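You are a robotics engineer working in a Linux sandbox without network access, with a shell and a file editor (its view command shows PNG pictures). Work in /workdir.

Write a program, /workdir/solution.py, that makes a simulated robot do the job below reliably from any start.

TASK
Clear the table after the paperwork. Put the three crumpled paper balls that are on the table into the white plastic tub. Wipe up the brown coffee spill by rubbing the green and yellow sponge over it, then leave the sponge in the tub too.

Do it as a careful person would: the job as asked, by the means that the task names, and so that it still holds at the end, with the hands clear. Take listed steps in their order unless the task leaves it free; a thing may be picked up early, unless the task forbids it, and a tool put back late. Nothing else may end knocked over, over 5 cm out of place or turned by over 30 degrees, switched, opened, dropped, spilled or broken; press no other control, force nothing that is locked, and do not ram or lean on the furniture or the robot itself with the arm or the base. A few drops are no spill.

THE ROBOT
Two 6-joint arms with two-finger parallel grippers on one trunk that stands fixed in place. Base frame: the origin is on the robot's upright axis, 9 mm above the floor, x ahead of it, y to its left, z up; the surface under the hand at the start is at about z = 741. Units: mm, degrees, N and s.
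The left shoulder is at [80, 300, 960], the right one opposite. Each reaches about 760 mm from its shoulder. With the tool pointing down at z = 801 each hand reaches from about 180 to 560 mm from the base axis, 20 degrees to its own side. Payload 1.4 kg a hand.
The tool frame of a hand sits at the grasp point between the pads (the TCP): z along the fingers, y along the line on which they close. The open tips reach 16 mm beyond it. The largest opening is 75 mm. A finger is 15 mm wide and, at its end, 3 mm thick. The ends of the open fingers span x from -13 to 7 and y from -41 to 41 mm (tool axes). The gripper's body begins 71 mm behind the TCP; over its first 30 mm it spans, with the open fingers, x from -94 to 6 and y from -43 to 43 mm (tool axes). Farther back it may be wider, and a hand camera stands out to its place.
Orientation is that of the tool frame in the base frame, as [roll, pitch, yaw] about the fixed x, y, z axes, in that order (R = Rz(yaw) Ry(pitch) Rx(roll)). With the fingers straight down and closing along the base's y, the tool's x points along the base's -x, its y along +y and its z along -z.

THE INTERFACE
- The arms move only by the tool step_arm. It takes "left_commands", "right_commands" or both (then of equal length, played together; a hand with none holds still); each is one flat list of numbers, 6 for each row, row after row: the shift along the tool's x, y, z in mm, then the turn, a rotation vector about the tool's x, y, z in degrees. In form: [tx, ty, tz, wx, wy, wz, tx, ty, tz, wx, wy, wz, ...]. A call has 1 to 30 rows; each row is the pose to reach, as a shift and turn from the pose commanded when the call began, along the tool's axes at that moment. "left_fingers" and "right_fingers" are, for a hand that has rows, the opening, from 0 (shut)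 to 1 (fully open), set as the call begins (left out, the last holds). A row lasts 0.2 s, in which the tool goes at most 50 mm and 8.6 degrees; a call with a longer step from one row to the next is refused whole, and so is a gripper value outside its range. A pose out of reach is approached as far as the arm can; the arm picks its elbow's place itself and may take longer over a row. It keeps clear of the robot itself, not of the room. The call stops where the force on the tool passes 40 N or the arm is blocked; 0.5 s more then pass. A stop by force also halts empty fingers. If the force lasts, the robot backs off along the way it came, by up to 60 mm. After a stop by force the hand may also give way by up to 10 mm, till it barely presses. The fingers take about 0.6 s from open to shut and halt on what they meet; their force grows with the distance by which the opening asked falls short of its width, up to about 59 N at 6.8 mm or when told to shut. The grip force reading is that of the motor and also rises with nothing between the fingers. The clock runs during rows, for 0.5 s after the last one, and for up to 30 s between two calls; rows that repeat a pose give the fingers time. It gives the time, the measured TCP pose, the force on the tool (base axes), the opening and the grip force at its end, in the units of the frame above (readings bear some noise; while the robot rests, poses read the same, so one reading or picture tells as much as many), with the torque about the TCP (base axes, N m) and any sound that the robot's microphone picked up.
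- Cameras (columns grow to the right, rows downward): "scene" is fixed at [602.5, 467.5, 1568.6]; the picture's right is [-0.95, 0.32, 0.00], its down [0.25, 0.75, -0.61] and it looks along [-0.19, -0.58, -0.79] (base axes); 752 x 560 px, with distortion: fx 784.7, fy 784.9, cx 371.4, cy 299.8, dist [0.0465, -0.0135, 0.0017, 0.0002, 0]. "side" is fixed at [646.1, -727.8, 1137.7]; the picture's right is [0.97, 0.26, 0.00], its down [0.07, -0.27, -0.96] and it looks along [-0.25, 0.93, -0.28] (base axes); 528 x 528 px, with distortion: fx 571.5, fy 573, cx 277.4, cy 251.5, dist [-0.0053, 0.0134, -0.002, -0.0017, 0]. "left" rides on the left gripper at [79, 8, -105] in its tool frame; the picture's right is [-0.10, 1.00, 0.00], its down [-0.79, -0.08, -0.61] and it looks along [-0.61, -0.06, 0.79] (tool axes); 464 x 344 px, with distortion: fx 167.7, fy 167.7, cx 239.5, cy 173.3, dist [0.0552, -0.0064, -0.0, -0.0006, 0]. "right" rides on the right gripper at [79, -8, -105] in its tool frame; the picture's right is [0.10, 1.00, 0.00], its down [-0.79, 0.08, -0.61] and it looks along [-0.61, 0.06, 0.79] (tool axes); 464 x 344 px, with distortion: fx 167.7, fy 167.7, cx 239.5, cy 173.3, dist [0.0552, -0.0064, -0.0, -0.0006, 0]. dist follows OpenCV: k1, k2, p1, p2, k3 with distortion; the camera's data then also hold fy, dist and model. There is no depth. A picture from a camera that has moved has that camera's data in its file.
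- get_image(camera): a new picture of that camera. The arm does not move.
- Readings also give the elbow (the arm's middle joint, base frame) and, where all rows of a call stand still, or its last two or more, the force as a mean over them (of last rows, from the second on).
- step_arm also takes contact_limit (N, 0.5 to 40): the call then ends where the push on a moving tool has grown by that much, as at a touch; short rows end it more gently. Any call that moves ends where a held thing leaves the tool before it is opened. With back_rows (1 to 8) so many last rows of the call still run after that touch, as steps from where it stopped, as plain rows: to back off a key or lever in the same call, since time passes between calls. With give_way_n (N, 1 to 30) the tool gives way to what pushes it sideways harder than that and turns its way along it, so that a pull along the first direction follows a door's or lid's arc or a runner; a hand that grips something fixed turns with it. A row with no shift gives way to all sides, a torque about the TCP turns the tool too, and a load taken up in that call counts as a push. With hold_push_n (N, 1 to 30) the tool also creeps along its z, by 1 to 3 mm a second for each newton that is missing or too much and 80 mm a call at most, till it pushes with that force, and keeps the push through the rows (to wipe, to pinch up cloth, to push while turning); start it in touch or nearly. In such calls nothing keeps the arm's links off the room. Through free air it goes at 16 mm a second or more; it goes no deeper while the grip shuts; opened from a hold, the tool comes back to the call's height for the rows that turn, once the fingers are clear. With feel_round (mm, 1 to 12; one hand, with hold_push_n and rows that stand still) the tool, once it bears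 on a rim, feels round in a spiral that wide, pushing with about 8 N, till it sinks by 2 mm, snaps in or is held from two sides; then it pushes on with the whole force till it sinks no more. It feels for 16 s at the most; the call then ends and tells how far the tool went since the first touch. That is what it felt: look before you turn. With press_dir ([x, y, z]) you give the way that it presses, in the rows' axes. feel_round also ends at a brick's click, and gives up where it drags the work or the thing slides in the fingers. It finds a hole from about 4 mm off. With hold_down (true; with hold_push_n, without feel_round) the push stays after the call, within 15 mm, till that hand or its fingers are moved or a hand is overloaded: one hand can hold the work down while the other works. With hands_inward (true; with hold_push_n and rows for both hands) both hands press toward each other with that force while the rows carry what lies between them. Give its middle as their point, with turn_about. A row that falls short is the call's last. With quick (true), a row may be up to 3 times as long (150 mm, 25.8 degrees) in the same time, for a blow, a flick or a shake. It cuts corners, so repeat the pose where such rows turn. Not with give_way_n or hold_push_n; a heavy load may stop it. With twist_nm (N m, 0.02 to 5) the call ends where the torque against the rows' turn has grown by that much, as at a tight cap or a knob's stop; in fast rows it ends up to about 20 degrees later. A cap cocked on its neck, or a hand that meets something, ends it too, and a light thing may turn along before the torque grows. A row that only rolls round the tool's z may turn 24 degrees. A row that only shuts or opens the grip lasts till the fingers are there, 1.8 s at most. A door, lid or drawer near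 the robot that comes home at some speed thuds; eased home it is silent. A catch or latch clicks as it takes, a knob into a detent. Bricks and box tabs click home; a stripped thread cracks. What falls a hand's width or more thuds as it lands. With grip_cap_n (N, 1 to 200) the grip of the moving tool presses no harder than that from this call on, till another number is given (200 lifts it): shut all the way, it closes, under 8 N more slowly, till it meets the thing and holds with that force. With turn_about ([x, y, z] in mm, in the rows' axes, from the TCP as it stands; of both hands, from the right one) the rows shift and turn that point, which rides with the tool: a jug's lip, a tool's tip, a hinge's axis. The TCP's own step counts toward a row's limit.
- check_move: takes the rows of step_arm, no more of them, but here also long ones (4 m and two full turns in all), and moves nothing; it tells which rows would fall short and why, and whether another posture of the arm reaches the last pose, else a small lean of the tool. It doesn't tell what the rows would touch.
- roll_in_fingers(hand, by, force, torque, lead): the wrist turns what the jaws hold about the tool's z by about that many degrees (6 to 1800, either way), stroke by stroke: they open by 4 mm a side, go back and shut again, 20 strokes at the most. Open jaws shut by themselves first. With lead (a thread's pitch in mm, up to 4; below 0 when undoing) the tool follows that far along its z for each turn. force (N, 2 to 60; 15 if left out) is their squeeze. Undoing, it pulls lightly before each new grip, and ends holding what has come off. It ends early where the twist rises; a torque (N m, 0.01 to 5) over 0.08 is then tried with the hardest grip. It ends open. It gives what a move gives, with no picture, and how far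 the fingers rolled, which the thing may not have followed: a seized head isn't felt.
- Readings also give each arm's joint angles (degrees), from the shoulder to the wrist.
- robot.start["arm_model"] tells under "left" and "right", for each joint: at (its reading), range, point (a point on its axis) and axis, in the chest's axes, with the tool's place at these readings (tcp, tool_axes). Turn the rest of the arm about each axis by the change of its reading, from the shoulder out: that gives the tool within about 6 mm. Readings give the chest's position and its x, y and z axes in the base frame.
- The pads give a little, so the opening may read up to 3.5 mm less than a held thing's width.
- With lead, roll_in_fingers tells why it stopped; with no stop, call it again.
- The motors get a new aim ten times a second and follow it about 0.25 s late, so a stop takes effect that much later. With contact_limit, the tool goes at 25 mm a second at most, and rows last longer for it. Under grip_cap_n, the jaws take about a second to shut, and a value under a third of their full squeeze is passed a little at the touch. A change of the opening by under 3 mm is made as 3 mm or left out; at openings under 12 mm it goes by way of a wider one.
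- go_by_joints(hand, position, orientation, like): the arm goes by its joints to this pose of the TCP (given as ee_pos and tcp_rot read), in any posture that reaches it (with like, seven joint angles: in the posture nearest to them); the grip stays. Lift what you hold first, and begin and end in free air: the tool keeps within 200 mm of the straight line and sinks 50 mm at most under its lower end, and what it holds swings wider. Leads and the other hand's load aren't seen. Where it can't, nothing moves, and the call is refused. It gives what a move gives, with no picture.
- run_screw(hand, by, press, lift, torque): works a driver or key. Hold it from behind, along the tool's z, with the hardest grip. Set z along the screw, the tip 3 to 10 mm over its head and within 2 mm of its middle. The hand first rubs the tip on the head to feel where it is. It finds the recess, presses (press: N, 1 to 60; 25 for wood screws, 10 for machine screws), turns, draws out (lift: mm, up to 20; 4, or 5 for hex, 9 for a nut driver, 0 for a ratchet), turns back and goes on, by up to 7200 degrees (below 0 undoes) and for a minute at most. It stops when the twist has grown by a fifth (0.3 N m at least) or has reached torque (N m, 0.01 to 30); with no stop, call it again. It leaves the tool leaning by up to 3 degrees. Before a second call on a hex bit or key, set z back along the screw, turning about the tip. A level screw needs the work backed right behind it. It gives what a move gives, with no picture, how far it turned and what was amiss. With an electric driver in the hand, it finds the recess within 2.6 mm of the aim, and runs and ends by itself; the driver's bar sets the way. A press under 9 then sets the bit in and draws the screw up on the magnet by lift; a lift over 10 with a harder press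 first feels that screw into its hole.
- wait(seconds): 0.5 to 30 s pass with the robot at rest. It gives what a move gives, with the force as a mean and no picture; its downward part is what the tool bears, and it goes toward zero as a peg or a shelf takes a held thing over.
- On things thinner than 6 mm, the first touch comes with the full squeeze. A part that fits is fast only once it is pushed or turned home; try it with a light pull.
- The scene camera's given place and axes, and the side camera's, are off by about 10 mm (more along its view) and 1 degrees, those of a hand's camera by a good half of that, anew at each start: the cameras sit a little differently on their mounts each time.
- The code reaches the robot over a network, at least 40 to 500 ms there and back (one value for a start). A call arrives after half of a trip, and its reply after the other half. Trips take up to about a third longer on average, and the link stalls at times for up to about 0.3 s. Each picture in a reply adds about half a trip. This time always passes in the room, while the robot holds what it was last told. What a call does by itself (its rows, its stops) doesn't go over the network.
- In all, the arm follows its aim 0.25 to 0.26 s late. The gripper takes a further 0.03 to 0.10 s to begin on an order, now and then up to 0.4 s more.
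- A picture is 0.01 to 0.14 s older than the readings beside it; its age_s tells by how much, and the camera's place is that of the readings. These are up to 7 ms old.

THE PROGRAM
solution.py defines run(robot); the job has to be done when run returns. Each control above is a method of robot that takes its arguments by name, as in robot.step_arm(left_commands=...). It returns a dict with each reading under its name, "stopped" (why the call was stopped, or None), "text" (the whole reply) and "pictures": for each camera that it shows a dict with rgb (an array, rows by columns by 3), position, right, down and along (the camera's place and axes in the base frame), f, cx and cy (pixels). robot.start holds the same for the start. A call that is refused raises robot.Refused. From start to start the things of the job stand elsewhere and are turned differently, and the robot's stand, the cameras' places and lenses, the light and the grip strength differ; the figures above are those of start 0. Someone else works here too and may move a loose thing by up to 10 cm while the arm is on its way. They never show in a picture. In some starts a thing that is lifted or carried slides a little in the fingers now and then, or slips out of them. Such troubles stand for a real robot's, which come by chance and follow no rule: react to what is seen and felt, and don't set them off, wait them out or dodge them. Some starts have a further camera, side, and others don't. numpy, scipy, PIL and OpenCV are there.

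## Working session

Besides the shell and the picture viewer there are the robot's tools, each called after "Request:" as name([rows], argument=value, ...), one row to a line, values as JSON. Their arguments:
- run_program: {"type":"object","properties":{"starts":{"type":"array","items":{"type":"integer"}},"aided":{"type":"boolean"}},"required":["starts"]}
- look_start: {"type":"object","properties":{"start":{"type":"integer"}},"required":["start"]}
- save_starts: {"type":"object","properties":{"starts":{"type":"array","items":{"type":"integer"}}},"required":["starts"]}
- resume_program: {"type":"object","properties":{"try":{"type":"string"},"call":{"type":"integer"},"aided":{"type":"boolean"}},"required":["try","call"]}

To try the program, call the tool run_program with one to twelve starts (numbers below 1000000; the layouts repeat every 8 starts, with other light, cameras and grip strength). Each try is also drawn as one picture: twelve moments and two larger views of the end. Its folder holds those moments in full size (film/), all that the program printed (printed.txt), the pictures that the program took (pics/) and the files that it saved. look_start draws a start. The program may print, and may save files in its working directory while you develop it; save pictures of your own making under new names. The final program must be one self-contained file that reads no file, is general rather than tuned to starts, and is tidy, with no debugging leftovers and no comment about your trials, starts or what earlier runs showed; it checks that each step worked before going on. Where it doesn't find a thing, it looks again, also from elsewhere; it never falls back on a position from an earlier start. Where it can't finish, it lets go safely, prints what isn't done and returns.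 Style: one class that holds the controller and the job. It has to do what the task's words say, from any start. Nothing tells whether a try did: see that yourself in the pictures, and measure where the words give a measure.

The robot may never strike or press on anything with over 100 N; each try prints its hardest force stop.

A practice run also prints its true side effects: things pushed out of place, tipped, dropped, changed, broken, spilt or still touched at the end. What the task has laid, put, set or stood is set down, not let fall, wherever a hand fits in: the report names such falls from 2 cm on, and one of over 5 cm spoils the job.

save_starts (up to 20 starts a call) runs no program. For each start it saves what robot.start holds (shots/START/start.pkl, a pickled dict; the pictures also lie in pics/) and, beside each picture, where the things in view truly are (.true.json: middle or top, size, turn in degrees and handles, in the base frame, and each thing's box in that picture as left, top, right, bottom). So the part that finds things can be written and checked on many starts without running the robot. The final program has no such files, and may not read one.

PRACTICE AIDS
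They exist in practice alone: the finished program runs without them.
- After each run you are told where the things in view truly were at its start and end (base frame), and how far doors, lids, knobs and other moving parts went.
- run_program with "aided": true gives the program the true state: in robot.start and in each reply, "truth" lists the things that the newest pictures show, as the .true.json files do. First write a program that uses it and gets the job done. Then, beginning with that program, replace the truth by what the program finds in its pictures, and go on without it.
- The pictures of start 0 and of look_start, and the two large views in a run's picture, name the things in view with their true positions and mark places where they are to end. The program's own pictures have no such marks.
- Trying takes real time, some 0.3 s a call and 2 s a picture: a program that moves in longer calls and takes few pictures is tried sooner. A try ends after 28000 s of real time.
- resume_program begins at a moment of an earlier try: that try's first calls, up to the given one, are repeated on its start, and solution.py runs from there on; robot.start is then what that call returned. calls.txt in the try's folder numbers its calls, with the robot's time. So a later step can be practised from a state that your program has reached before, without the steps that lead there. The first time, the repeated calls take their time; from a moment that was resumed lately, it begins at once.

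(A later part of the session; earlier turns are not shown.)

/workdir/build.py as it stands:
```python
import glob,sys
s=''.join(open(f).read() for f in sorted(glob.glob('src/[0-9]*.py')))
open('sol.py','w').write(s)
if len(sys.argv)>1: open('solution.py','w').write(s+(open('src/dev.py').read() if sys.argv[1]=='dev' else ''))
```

View /workdir/v/a.png

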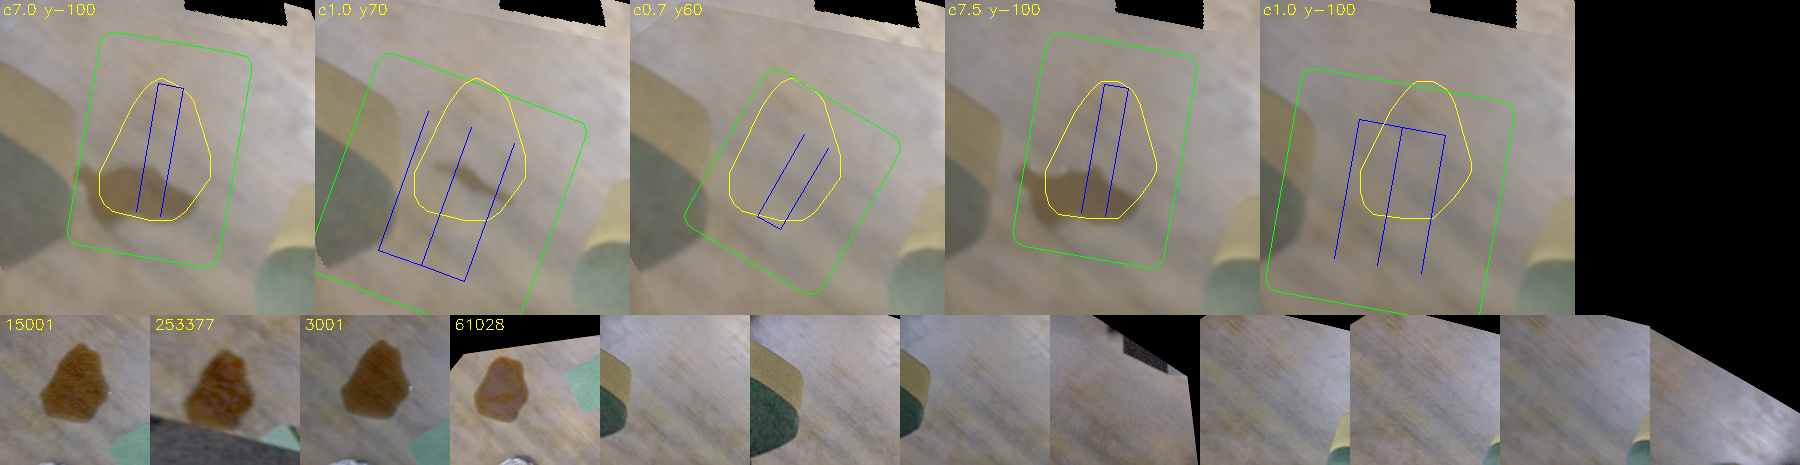

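```bash
cd /workdir && python build.py final && wc -l solution.py && awk 'length>120' solution.py; python -m pyflakes solution.py 2>&1 | head; sed -n 1,420p solution.py
```

```text
1379 solution.py
python3.13: No module named pyflakes
"""Clears a desk: three paper balls go into the tub, the coffee is wiped up, and the sponge follows.

Lengths are in mm and angles in degrees. Poses are 4 x 4 matrices in the base frame. A "posture" is
[azimuth, shoulder, elbow, wrist pitch, wrist swing, wrist roll] of one arm.
"""
from contextlib import suppress
from types import SimpleNamespace

import cv2
import numpy as np
from scipy import ndimage, optimize
from scipy.spatial.transform import Rotation

HANDS = ("left", "right")
UP = np.array([0.0, 0.0, 1.0])
FINGERS_DOWN = np.diag([-1.0, 1.0, -1.0])

# The robot.
SHOULDER_OFFSET = 20.0
LINKS = np.array([264.0, 252.2, 74.0])
ELBOW_STRAIGHT, LEAST_BEND = 13.74, 7.0
WRIST_TO_TCP = np.array([44.0, 0.0, 166.3])
POSTURE_MIN = np.array([-110.0, -40.0, 21.0, -86.0, -60.0, -114.0])
POSTURE_MAX = np.array([110.0, 114.0, 168.0, 86.0, 60.0, 114.0])
LOOKOUT = np.array([0.0, 5.0, 75.0, 84.0, 0.0, 0.0])
OVERVIEW = np.array([0.0, -15.0, 90.0, 84.0, 0.0, 0.0])
FOLDED = np.array([0.0, -20.0, 115.0, 84.0, 0.0, 0.0])
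SURVEY = np.array([[0, 0, 105, 45, 0, 0], [-25, 5, 75, 84, 0, 0], [15, 5, 75, 84, 0, 0], [0, 25, 65, 84, 0, 70],
                   [0, 30, 55, 80, 0, 0], [0, 25, 65, 84, 0, -70]], float)
FULL_OPENING = 75.0
BASE_PLATE = np.array([[-60.0, -405.0, 835.0], [172.0, 405.0, 895.0]])
# Outline of an open finger as the hand's camera sees it, in tool axes.
FINGER_OUTLINE = np.array([(7, 62, -52), (7, 49.5, -22), (7, 43.5, 0), (7, 40.5, 15), (6, 37.5, 16),
                           (-6, 37.5, 16), (-21, 38, -3), (-38, 39, -26), (-50, 39.5, -33)])

# Edges of a finger (y from its pad) and of the rest of the hand (one half), in tool axes.
FINGER_EDGES = np.array([(7, 0, -60), (7, 0, 16), (7, 3, 16), (7, 6, 0), (7, 12, -22), (7, 26, -60), (-95, 10, -58),
                         (-95, 4, -50), (-60, 8, -39), (-38, 8, -26), (-21, 6, -3), (-6, 3, 16)], float)
BODY_EDGES = np.array([(-94, 0, -62), (-94, 44, -62), (-94, 44, -90), (8, 44, -90), (8, 0, -90), (8, 0, -62),
                       (8, 44, -62), (-24, 20, -100), (-24, 20, -190), (-16, 0, -190), (-16, 5, -106), (72, 8, -106),
                       (78, 23, -100), (100, 23, -116), (100, 0, -116), (88, 0, -136), (88, 23, -136)], float)
FAST, SLOW = 235.0, 90.0
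HOVER, STANDOFF = 135.0, 60.0
WIPE_PUSH = 4.0
# How far the sponge's middle passes a stain, across its strokes and along them: with room, and without.
AMPLE_WIPE, TIGHT_WIPE = np.array([-10.0, 28.0]), np.array([-30.0, -4.0])
# Costs of plans: worth taking a thing anew, worth moving the tub aside, and not worth trying.
REGRASP, AWKWARD, HOPELESS = 9.0, 14.0, 60.0

# The things.
DESK_HEIGHT_GUESS = 745.0
TUB_HALF, TUB_CORNER, TUB_HEIGHT, TUB_FLOOR = np.array([135.0, 85.0]), 42.0, 97.0, 4.0
# The middle of each wall at the rim, with the wall's direction.
TUB_WALLS = [(130.0, 0.0, 90.0), (-130.0, 0.0, 90.0), (0.0, 80.0, 0.0), (0.0, -80.0, 0.0)]
TUB_SQUEEZE = 18.0
BALL = SimpleNamespace(count=3, half=np.array([26.0, 26.0, 22.0]), corner=26.0, squeeze=16.0, release=60.0)
SPONGE = SimpleNamespace(count=1, half=np.array([45.0, 30.0, 15.0]), corner=8.0, squeeze=14.0, release=FULL_OPENING)
BALL_PATCH = 2600.0
HELD_WIDTHS = (10.0, 66.0)
# Log-odds of a paper ball from its roundness, squareness of edges, roughness, tint and brightness, and a constant.
BALL_TRAIT_WEIGHTS = np.array([15.2, -10.2, 3.0, -22.0, 2.7, 2.7])
WORK_AREA = np.array([[110.0, -850.0], [900.0, 850.0]])
CLUTTER_CELL, CLUTTER_HEIGHT = 4.0, 48.0


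def turn(axis, degrees):
    """Rotation matrices about the axis "x", "y" or "z"."""
    angle = np.radians(degrees)
    k = "xyz".index(axis)
    i, j = (k + 1) % 3, (k + 2) % 3
    matrix = np.zeros(np.shape(angle) + (3, 3))
    matrix[..., k, k] = 1
    matrix[..., i, i] = matrix[..., j, j] = np.cos(angle)
    matrix[..., j, i] = np.sin(angle)
    matrix[..., i, j] = -np.sin(angle)
    return matrix


def frame(position, axes=np.eye(3)):
    pose = np.zeros(np.broadcast_shapes(np.shape(position)[:-1], axes.shape[:-2]) + (4, 4))
    pose[..., :3, :3], pose[..., :3, 3], pose[..., 3, 3] = axes, position, 1
    return pose


def nudge(step):
    """The pose that a shift and a rotation vector stand for."""
    return frame(step[..., :3], Rotation.from_rotvec(step[..., 3:], degrees=True).as_matrix())


def step_between(a, b):
    """Shift and rotation vector from pose a to pose b, in the axes of a."""
    change = np.linalg.inv(a) @ b
    return np.concatenate([change[..., :3, 3], Rotation.from_matrix(change[..., :3, :3]).as_rotvec(degrees=True)], -1)


def shifted(pose, shift):
    return frame(pose[..., :3, 3] + shift, pose[..., :3, :3])


def apart(a, b):
    return length(a[:3, 3] - b[:3, 3])


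def yaw_of(pose):
    return np.degrees(np.arctan2(-pose[0, 1], pose[1, 1]))


def carry(pose, points):
    """Points that are given in the axes of a pose, or of many poses."""
    return points @ np.swapaxes(pose[..., :3, :3], -1, -2) + pose[..., None, :3, 3]


def within(pose, points):
    """Points of the base frame in the axes of a pose."""
    return (points - pose[:3, 3]) @ pose[:3, :3]


def length(vectors):
    return np.linalg.norm(vectors, axis=-1)


def unit(vectors):
    return vectors / (length(vectors)[..., None] + 1e-9)


def blur(image, sigma):
    return cv2.GaussianBlur(np.asarray(image, np.float32), (0, 0), sigma)


def combinations(*ranges):
    return np.stack(np.meshgrid(*ranges, indexing="ij"), -1).reshape(-1, len(ranges)).astype(float)


def around(point, reach):
    """The square area round a point."""
    return point[:2] + np.array([[-reach], [reach]])


def shortfall(value, wanted, scale):
    """A cost that grows as a value falls short of what is wanted."""
    return (np.maximum(wanted - value, 0) / scale) ** 2


def level_grid(low, high, z, cell):
    """Points of a level plane, indexed by x and then y."""
    x, y = np.meshgrid(np.arange(low[0], high[0], cell), np.arange(low[1], high[1], cell), indexing="ij")
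    return np.stack([x, y, np.full(x.shape, z)], -1)


def outside_box(points, half, corner):
    """Signed distance from the outline of a rounded rectangle about the origin."""
    x, y = np.abs(points[..., 0]) - half[0] + corner, np.abs(points[..., 1]) - half[1] + corner
    return np.hypot(np.maximum(x, 0), np.maximum(y, 0)) + np.minimum(np.maximum(x, y), 0) - corner


def outside_block(beside, above):
    """Signed distance from an upright block, given those from its outline and from its top."""
    return np.hypot(np.maximum(beside, 0), np.maximum(above, 0)) + np.minimum(np.maximum(beside, above), 0)


def trace(corners, spacing):
    """Evenly spaced points along a chain of corners, and the chain's direction at each."""
    run = np.r_[0, np.cumsum(length(np.diff(corners, axis=0)))]
    stops = np.arange(spacing / 2, run[-1] - 0.1, spacing)
    here, ahead = (np.stack([np.interp(at, run, c) for c in corners.T], -1) for at in (stops, stops + 0.1))
    return here, unit(ahead - here)


def box_outline(half, corner, spacing):
    """Points and directions round a level rounded rectangle, counter-clockwise."""
    spokes = turn("z", np.add.outer([0, 90, 180, 270], np.linspace(0.1, 89.9, 10)).ravel())[:, :, 0]
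    corners = np.sign(spokes) * np.r_[half - corner, 0] + corner * spokes
    return trace(np.r_[corners, corners[:1]], spacing)


RIM, RIM_RUN = box_outline(TUB_HALF, TUB_CORNER, 8.0)


class DeskClearer:
    """Controls both arms, finds the things with the cameras and does the job."""

    def __init__(self, robot):
        self.robot = robot
        self.reading = robot.start
        pictures = robot.start["pictures"]
        self.fixed_cameras = [name for name in pictures if name not in HANDS]
        self.error = {name: np.zeros(6) for name in pictures}
        self.white = {name: np.array([-0.1, -0.03, 0.13]) for name in pictures}
        self.shoulder = {hand: self.shoulder_of(robot.start, hand) for hand in HANDS}
        self.aim = {hand: self.read_pose(hand) for hand in HANDS}
        self.told_mount = {hand: np.linalg.inv(self.aim[hand]) @ self.told_pose(pictures[hand]) for hand in HANDS}
        self.mount = dict(self.told_mount)
        self.desk = DESK_HEIGHT_GUESS
        self.tub = self.tub_home = self.clutter = self.held = None
        self.spill = np.empty((0, 3))
        self.searches, self.dropped = 0, False
        self.loose, self.stowed, self.failed_grasps = [], [], []

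    # ------------------------------------------------------------------ kinematics

    @staticmethod
    def shoulder_of(start, hand):
        """The point of the arm's upright first axis that is level with its second."""
        first, second = start["arm_model"][hand]["point"][:2]
        return np.array(start["chest position"]) + [first[0], first[1], second[2]]

    def wrist_of(self, hand, poses):
        """The wrist's place from the shoulder, the arm's azimuth, and the tool's pitch, swing and roll."""
        wrist = poses[..., :3, 3] - poses[..., :3, :3] @ WRIST_TO_TCP - self.shoulder[hand]
        azimuth = np.degrees(np.arctan2(wrist[..., 1], wrist[..., 0]))
        m = turn("z", -azimuth) @ poses[..., :3, :3] @ FINGERS_DOWN
        angles = [np.arctan2(m[..., 0, 2], m[..., 2, 2]), -np.arcsin(np.clip(m[..., 1, 2], -1, 1)),
                  np.arctan2(m[..., 1, 0], m[..., 1, 1])]
        return wrist, azimuth, np.degrees(np.stack(angles, -1))

    @staticmethod
    def tool_axes(azimuth, pitch, swing, roll):
        return turn("z", azimuth) @ turn("y", pitch) @ turn("x", swing) @ turn("z", roll) @ FINGERS_DOWN

    def posture_of(self, hand, poses):
        """Inverse kinematics; a pose beyond reach gives an elbow that is just outside its limits."""
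        wrist, azimuth, angles = self.wrist_of(hand, poses)
        pitch, swing, roll = np.moveaxis(angles, -1, 0)
        upper, fore, last = LINKS
        out = length(wrist[..., :2]) - SHOULDER_OFFSET + last * np.sin(np.radians(pitch))
        up = wrist[..., 2] + last * np.cos(np.radians(pitch))
        stretch = (out ** 2 + up ** 2 - upper ** 2 - fore ** 2) / (2 * upper * fore)
        bend = np.arccos(np.clip(stretch, -1, np.cos(np.radians(LEAST_BEND))))
        shoulder = np.degrees(np.arctan2(out, up) - np.arctan2(fore * np.sin(bend), upper + fore * np.cos(bend)))
        elbow = np.degrees(bend) + ELBOW_STRAIGHT
        return np.stack([azimuth, shoulder, elbow, 180 + pitch - shoulder - elbow, swing, roll], -1)

    def link_ends(self, hand, postures):
        """Shoulder, elbow, end of the forearm and wrist."""
        slopes = np.radians(np.cumsum(postures[..., 1:4], -1) - [0, ELBOW_STRAIGHT, 0])
        links = LINKS[:, None] * np.stack([np.sin(slopes), 0 * slopes, np.cos(slopes)], -1)
        ends = np.cumsum(np.concatenate([0 * links[..., :1, :], links], -2), -2) + [SHOULDER_OFFSET, 0, 0]
        return carry(frame(self.shoulder[hand], turn("z", postures[..., 0])), ends)

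    def pose_of(self, hand, postures):
        axes = self.tool_axes(postures[..., 0], postures[..., 1:4].sum(-1) - 180, postures[..., 4], postures[..., 5])
        return frame(self.link_ends(hand, postures)[..., 3, :] + axes @ WRIST_TO_TCP, axes)

    def corrected(self, hand, poses, error):
        """Poses with a shift and an error in the wrist's pitch, swing and roll added."""
        _, azimuth, angles = self.wrist_of(hand, poses)
        return frame(poses[..., :3, 3] + error[:3], self.tool_axes(azimuth, *np.moveaxis(angles + error[3:], -1, 0)))

    def posture_for(self, hand, poses):
        """The postures that truly bring the tool to these poses."""
        return self.posture_of(hand, self.corrected(hand, poses, -self.error[hand]))

    def true_pose(self, hand, postures):
        return self.corrected(hand, self.pose_of(hand, postures), self.error[hand])

    def read_pose(self, hand):
        axes = Rotation.from_euler("xyz", self.reading[hand + "_tcp_rot"], degrees=True).as_matrix()
        return frame(self.reading[hand + "_ee_pos"], axes)

    def tool(self, hand):
        """Where the tool truly is now."""
        return self.corrected(hand, self.read_pose(hand), self.error[hand])

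    def opening(self, hand):
        return self.reading[hand + "_grip_width"]

    def azimuth(self, hand, point):
        x, y = point[:2] - self.shoulder[hand][:2]
        return np.degrees(np.arctan2(y, x))

    def arm_solids(self, hand, posture, opening, own_camera):
        """Corners of convex solids that enclose an arm; for its own camera only the gripper, and tightly."""
        tool = self.true_pose(hand, posture)
        if own_camera:
            finger = np.array([(9, -2, 18), (9, 5, 18), (-8, -2, 18), (9, 29, -60), (9, -2, -60), (-66, -2, -60)])
            fingers = [(finger + [0, opening / 2, 0]) * [1, side, 1] for side in (-1, 1)]
            return [carry(tool, solid) for solid in fingers + [combinations([-95, 9], [-66, 66], [-50, -130])]]
        parts = [combinations([-12, 15], [-52, 52], [24, -50]), combinations([-102, 15], [-72, 72], [-25, -90]),
                 combinations([-85, -5], [-40, 40], [-90, -200]), combinations([0, 110], [-28, 28], [-95, -140])]
        ends = self.link_ends(hand, posture)
        cube = combinations(*[[-1, 1]] * 3) @ turn("z", posture[0]).T
        links = [np.r_[ends[i] + size * cube, ends[i + 1] + size * cube] for i, size in enumerate((42, 58, 62))]
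        return [carry(tool, part) for part in parts] + links

    # ------------------------------------------------------------------ cameras

    def look(self, *cameras):
        """New views from these cameras."""
        return [self.make_view(name, self.robot.get_image(camera=name)["pictures"][name]) for name in cameras]

    def make_view(self, name, picture):
        postures = {hand: self.posture_of(hand, self.read_pose(hand)) for hand in HANDS}
        openings = {hand: self.opening(hand) for hand in HANDS}
        view = SimpleNamespace(name=name, picture=picture, told=self.told_pose(picture), postures=postures,
                               openings=openings, log=np.log(blur(picture["rgb"], 0.7) + 6))
        self.place_view(view)
        return view

    @staticmethod
    def told_pose(picture):
        axes = np.array([picture["right"], picture["down"], picture["along"]], float).T
        return frame(picture["position"], Rotation.from_matrix(axes).as_matrix())

    def camera_pose(self, view, error):
        """Where the camera truly is if its readings are off by this error."""
        if view.name not in HANDS:
            return view.told @ nudge(error)
        tool = view.told @ np.linalg.inv(self.told_mount[view.name])
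        return self.corrected(view.name, tool, error) @ self.mount[view.name]

    def place_view(self, view):
        """Gives a view its calibrated pose and marks the pixels that the robot does not cover."""
        view.pose = self.camera_pose(view, self.error[view.name])
        solids = [combinations(*BASE_PLATE.T)]
        for hand in HANDS:
            solids += self.arm_solids(hand, view.postures[hand], view.openings[hand], hand == view.name)
        if self.held:
            box = combinations(*np.outer(self.held.kind.half + 4, [-1, 1]))
            solids.append(carry(self.tool(self.held.hand) @ self.held.grip, box))
        view.free = 1 - self.silhouette(view, solids)

    def silhouette(self, view, solids):
        mask = np.zeros(view.log.shape[:2], np.float32)
        for corners in solids:
            points = np.linspace(corners[:, None], corners[None], 5).reshape(-1, 3)
            pixels = self.project(view, points)
            pixels = pixels[pixels[:, 0] > -9000]
            if len(pixels) > 2:
                cv2.fillConvexPoly(mask, cv2.convexHull(np.round(pixels).astype(np.int32)), 1)
        return mask

    @staticmethod
    def project(view, points, pose=None):
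        """Pixels of points; those far outside the field of view get a large negative value."""
        picture = view.picture
        local = carry(np.linalg.inv(view.pose if pose is None else pose), points)
        depth = np.maximum(local[..., 2], 1e-3)
        x, y = local[..., 0] / depth, local[..., 1] / depth
        k1, k2, p1, p2, k3 = picture.get("dist", np.zeros(5))
        r2 = x * x + y * y
        radial = 1 + r2 * (k1 + r2 * (k2 + r2 * k3))
        u = picture["f"] * (x * radial + 2 * p1 * x * y + p2 * (r2 + 2 * x * x)) + picture["cx"]
        v = picture.get("fy", picture["f"]) * (y * radial + p1 * (r2 + 2 * y * y) + 2 * p2 * x * y) + picture["cy"]
        field = 1.5 * (np.hypot(*view.log.shape[:2]) / 2 / picture["f"]) ** 2 + 0.5
        return np.where((r2 < field)[..., None], np.stack([u, v], -1), -1e4)

    @staticmethod
    def sample(image, pixels):
        return ndimage.map_coordinates(image, [pixels[..., 1], pixels[..., 0]], order=1)

    def open_desk(self, view):
        """Mask of the pixels that neither the robot nor the tub covers."""
        shell = np.r_[RIM[::4] * 1.03, RIM[::4] * [0.9, 0.84, 0] - TUB_HEIGHT * UP]
        return view.free * (1 - self.silhouette(view, [carry(self.tub, shell)]))

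    def open_tub(self, view):
        """Mask of the pixels that show the inside of the tub."""
        return view.free * self.silhouette(view, [carry(self.tub, RIM[::2] * [0.93, 0.89, 1])])

    def overlay(self, views, images, grid):
        """The weighted mean of what the views show at points on the desk, and where any shows something."""
        total, weights = 0, 1e-9
        for view, image in zip(views, images):
            pixels = self.project(view, grid)
            weight = (self.sample(self.open_desk(view), pixels) > 0.99) * self.worth(view, grid)
            total, weights = total + weight * self.sample(image, pixels), weights + weight
        return (total / weights).astype(np.float32), weights > 1e-6

    @staticmethod
    def worth(view, points):
        """How well a view places points on a level plane: pixels per mm, less for a slanting look."""
        ray = view.pose[:3, 3] - points
        return view.picture["f"] * np.maximum(ray[..., 2], 1) / length(ray) ** 2

    def find_edges(self, view, image, points, runs, pose, reach, least):
        """For each point of an outline, the steepest fall of the image from its left to its right."""
        pixels = self.project(view, points, pose)
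        along = unit(self.project(view, points + runs, pose) - pixels)
        normals = np.stack([-along[:, 1], along[:, 0]], -1)
        line = pixels[:, None] + np.arange(-reach, reach + 0.1, 0.25)[:, None] * normals[:, None]
        fall = self.sample(image, line - normals[:, None]) - self.sample(image, line + normals[:, None])
        best = line[np.arange(len(line)), fall.argmax(1)]
        return SimpleNamespace(pixels=best, normals=normals, found=fall.max(1) > least, line=line)

    def edge_misses(self, view, edges, points, pose):
        misses = ((self.project(view, points, pose) - edges.pixels) * edges.normals).sum(-1)
        return np.clip(misses[edges.found], -60, 60)

    @staticmethod
    def solve(misses, guess, spread):
        """Robust least squares for unknowns that are expected near zero, with this spread."""
        def residuals(x):
            miss = misses(x)
            return np.r_[x / spread, np.sign(miss) * np.sqrt(np.log1p(miss * miss))]
        return optimize.least_squares(residuals, guess, x_scale=spread, ftol=1e-5, max_nfev=40).x

    # ------------------------------------------------------------------ calibration

    def calibrate_mount(self, hand, views):
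        """Places the camera on its hand by the outline of the open fingers, which all views share."""
        darkness = -np.mean([view.log[..., 0] for view in views], 0)
        chains = (trace(FINGER_OUTLINE, 3.0), trace(FINGER_OUTLINE[::-1] * [1, -1, 1], 3.0))
        points, runs = (np.concatenate(part) for part in zip(*chains))
        view, told = views[0], self.told_mount[hand]
        error = np.zeros(6)
        for reach in (20, 10, 5, 3):
            edges = self.find_edges(view, darkness, points, runs, told @ nudge(error), reach, 0.08)
            error = self.solve(lambda x: self.edge_misses(view, edges, points, told @ nudge(x)) / (0.4 * reach),
                               error, np.array([4, 4, 8, 0.3, 0.3, 0.3]))
        if (np.abs(self.edge_misses(view, edges, points, told @ nudge(error))) < 1.5).sum() > 0.5 * len(points):
            self.mount[hand] = told @ nudge(error)

    def rim_edges(self, view, tub, pose, reach):
        edges = self.find_edges(view, np.exp(view.log[..., 2] / 2), carry(tub, RIM), RIM_RUN @ tub[:3, :3].T,
                                pose, reach, 0.7)
        edges.visible = self.sample(view.free, edges.line).min(1) > 0.99
        edges.found &= edges.visible
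        return edges

    def lock_on_rim(self, view):
```

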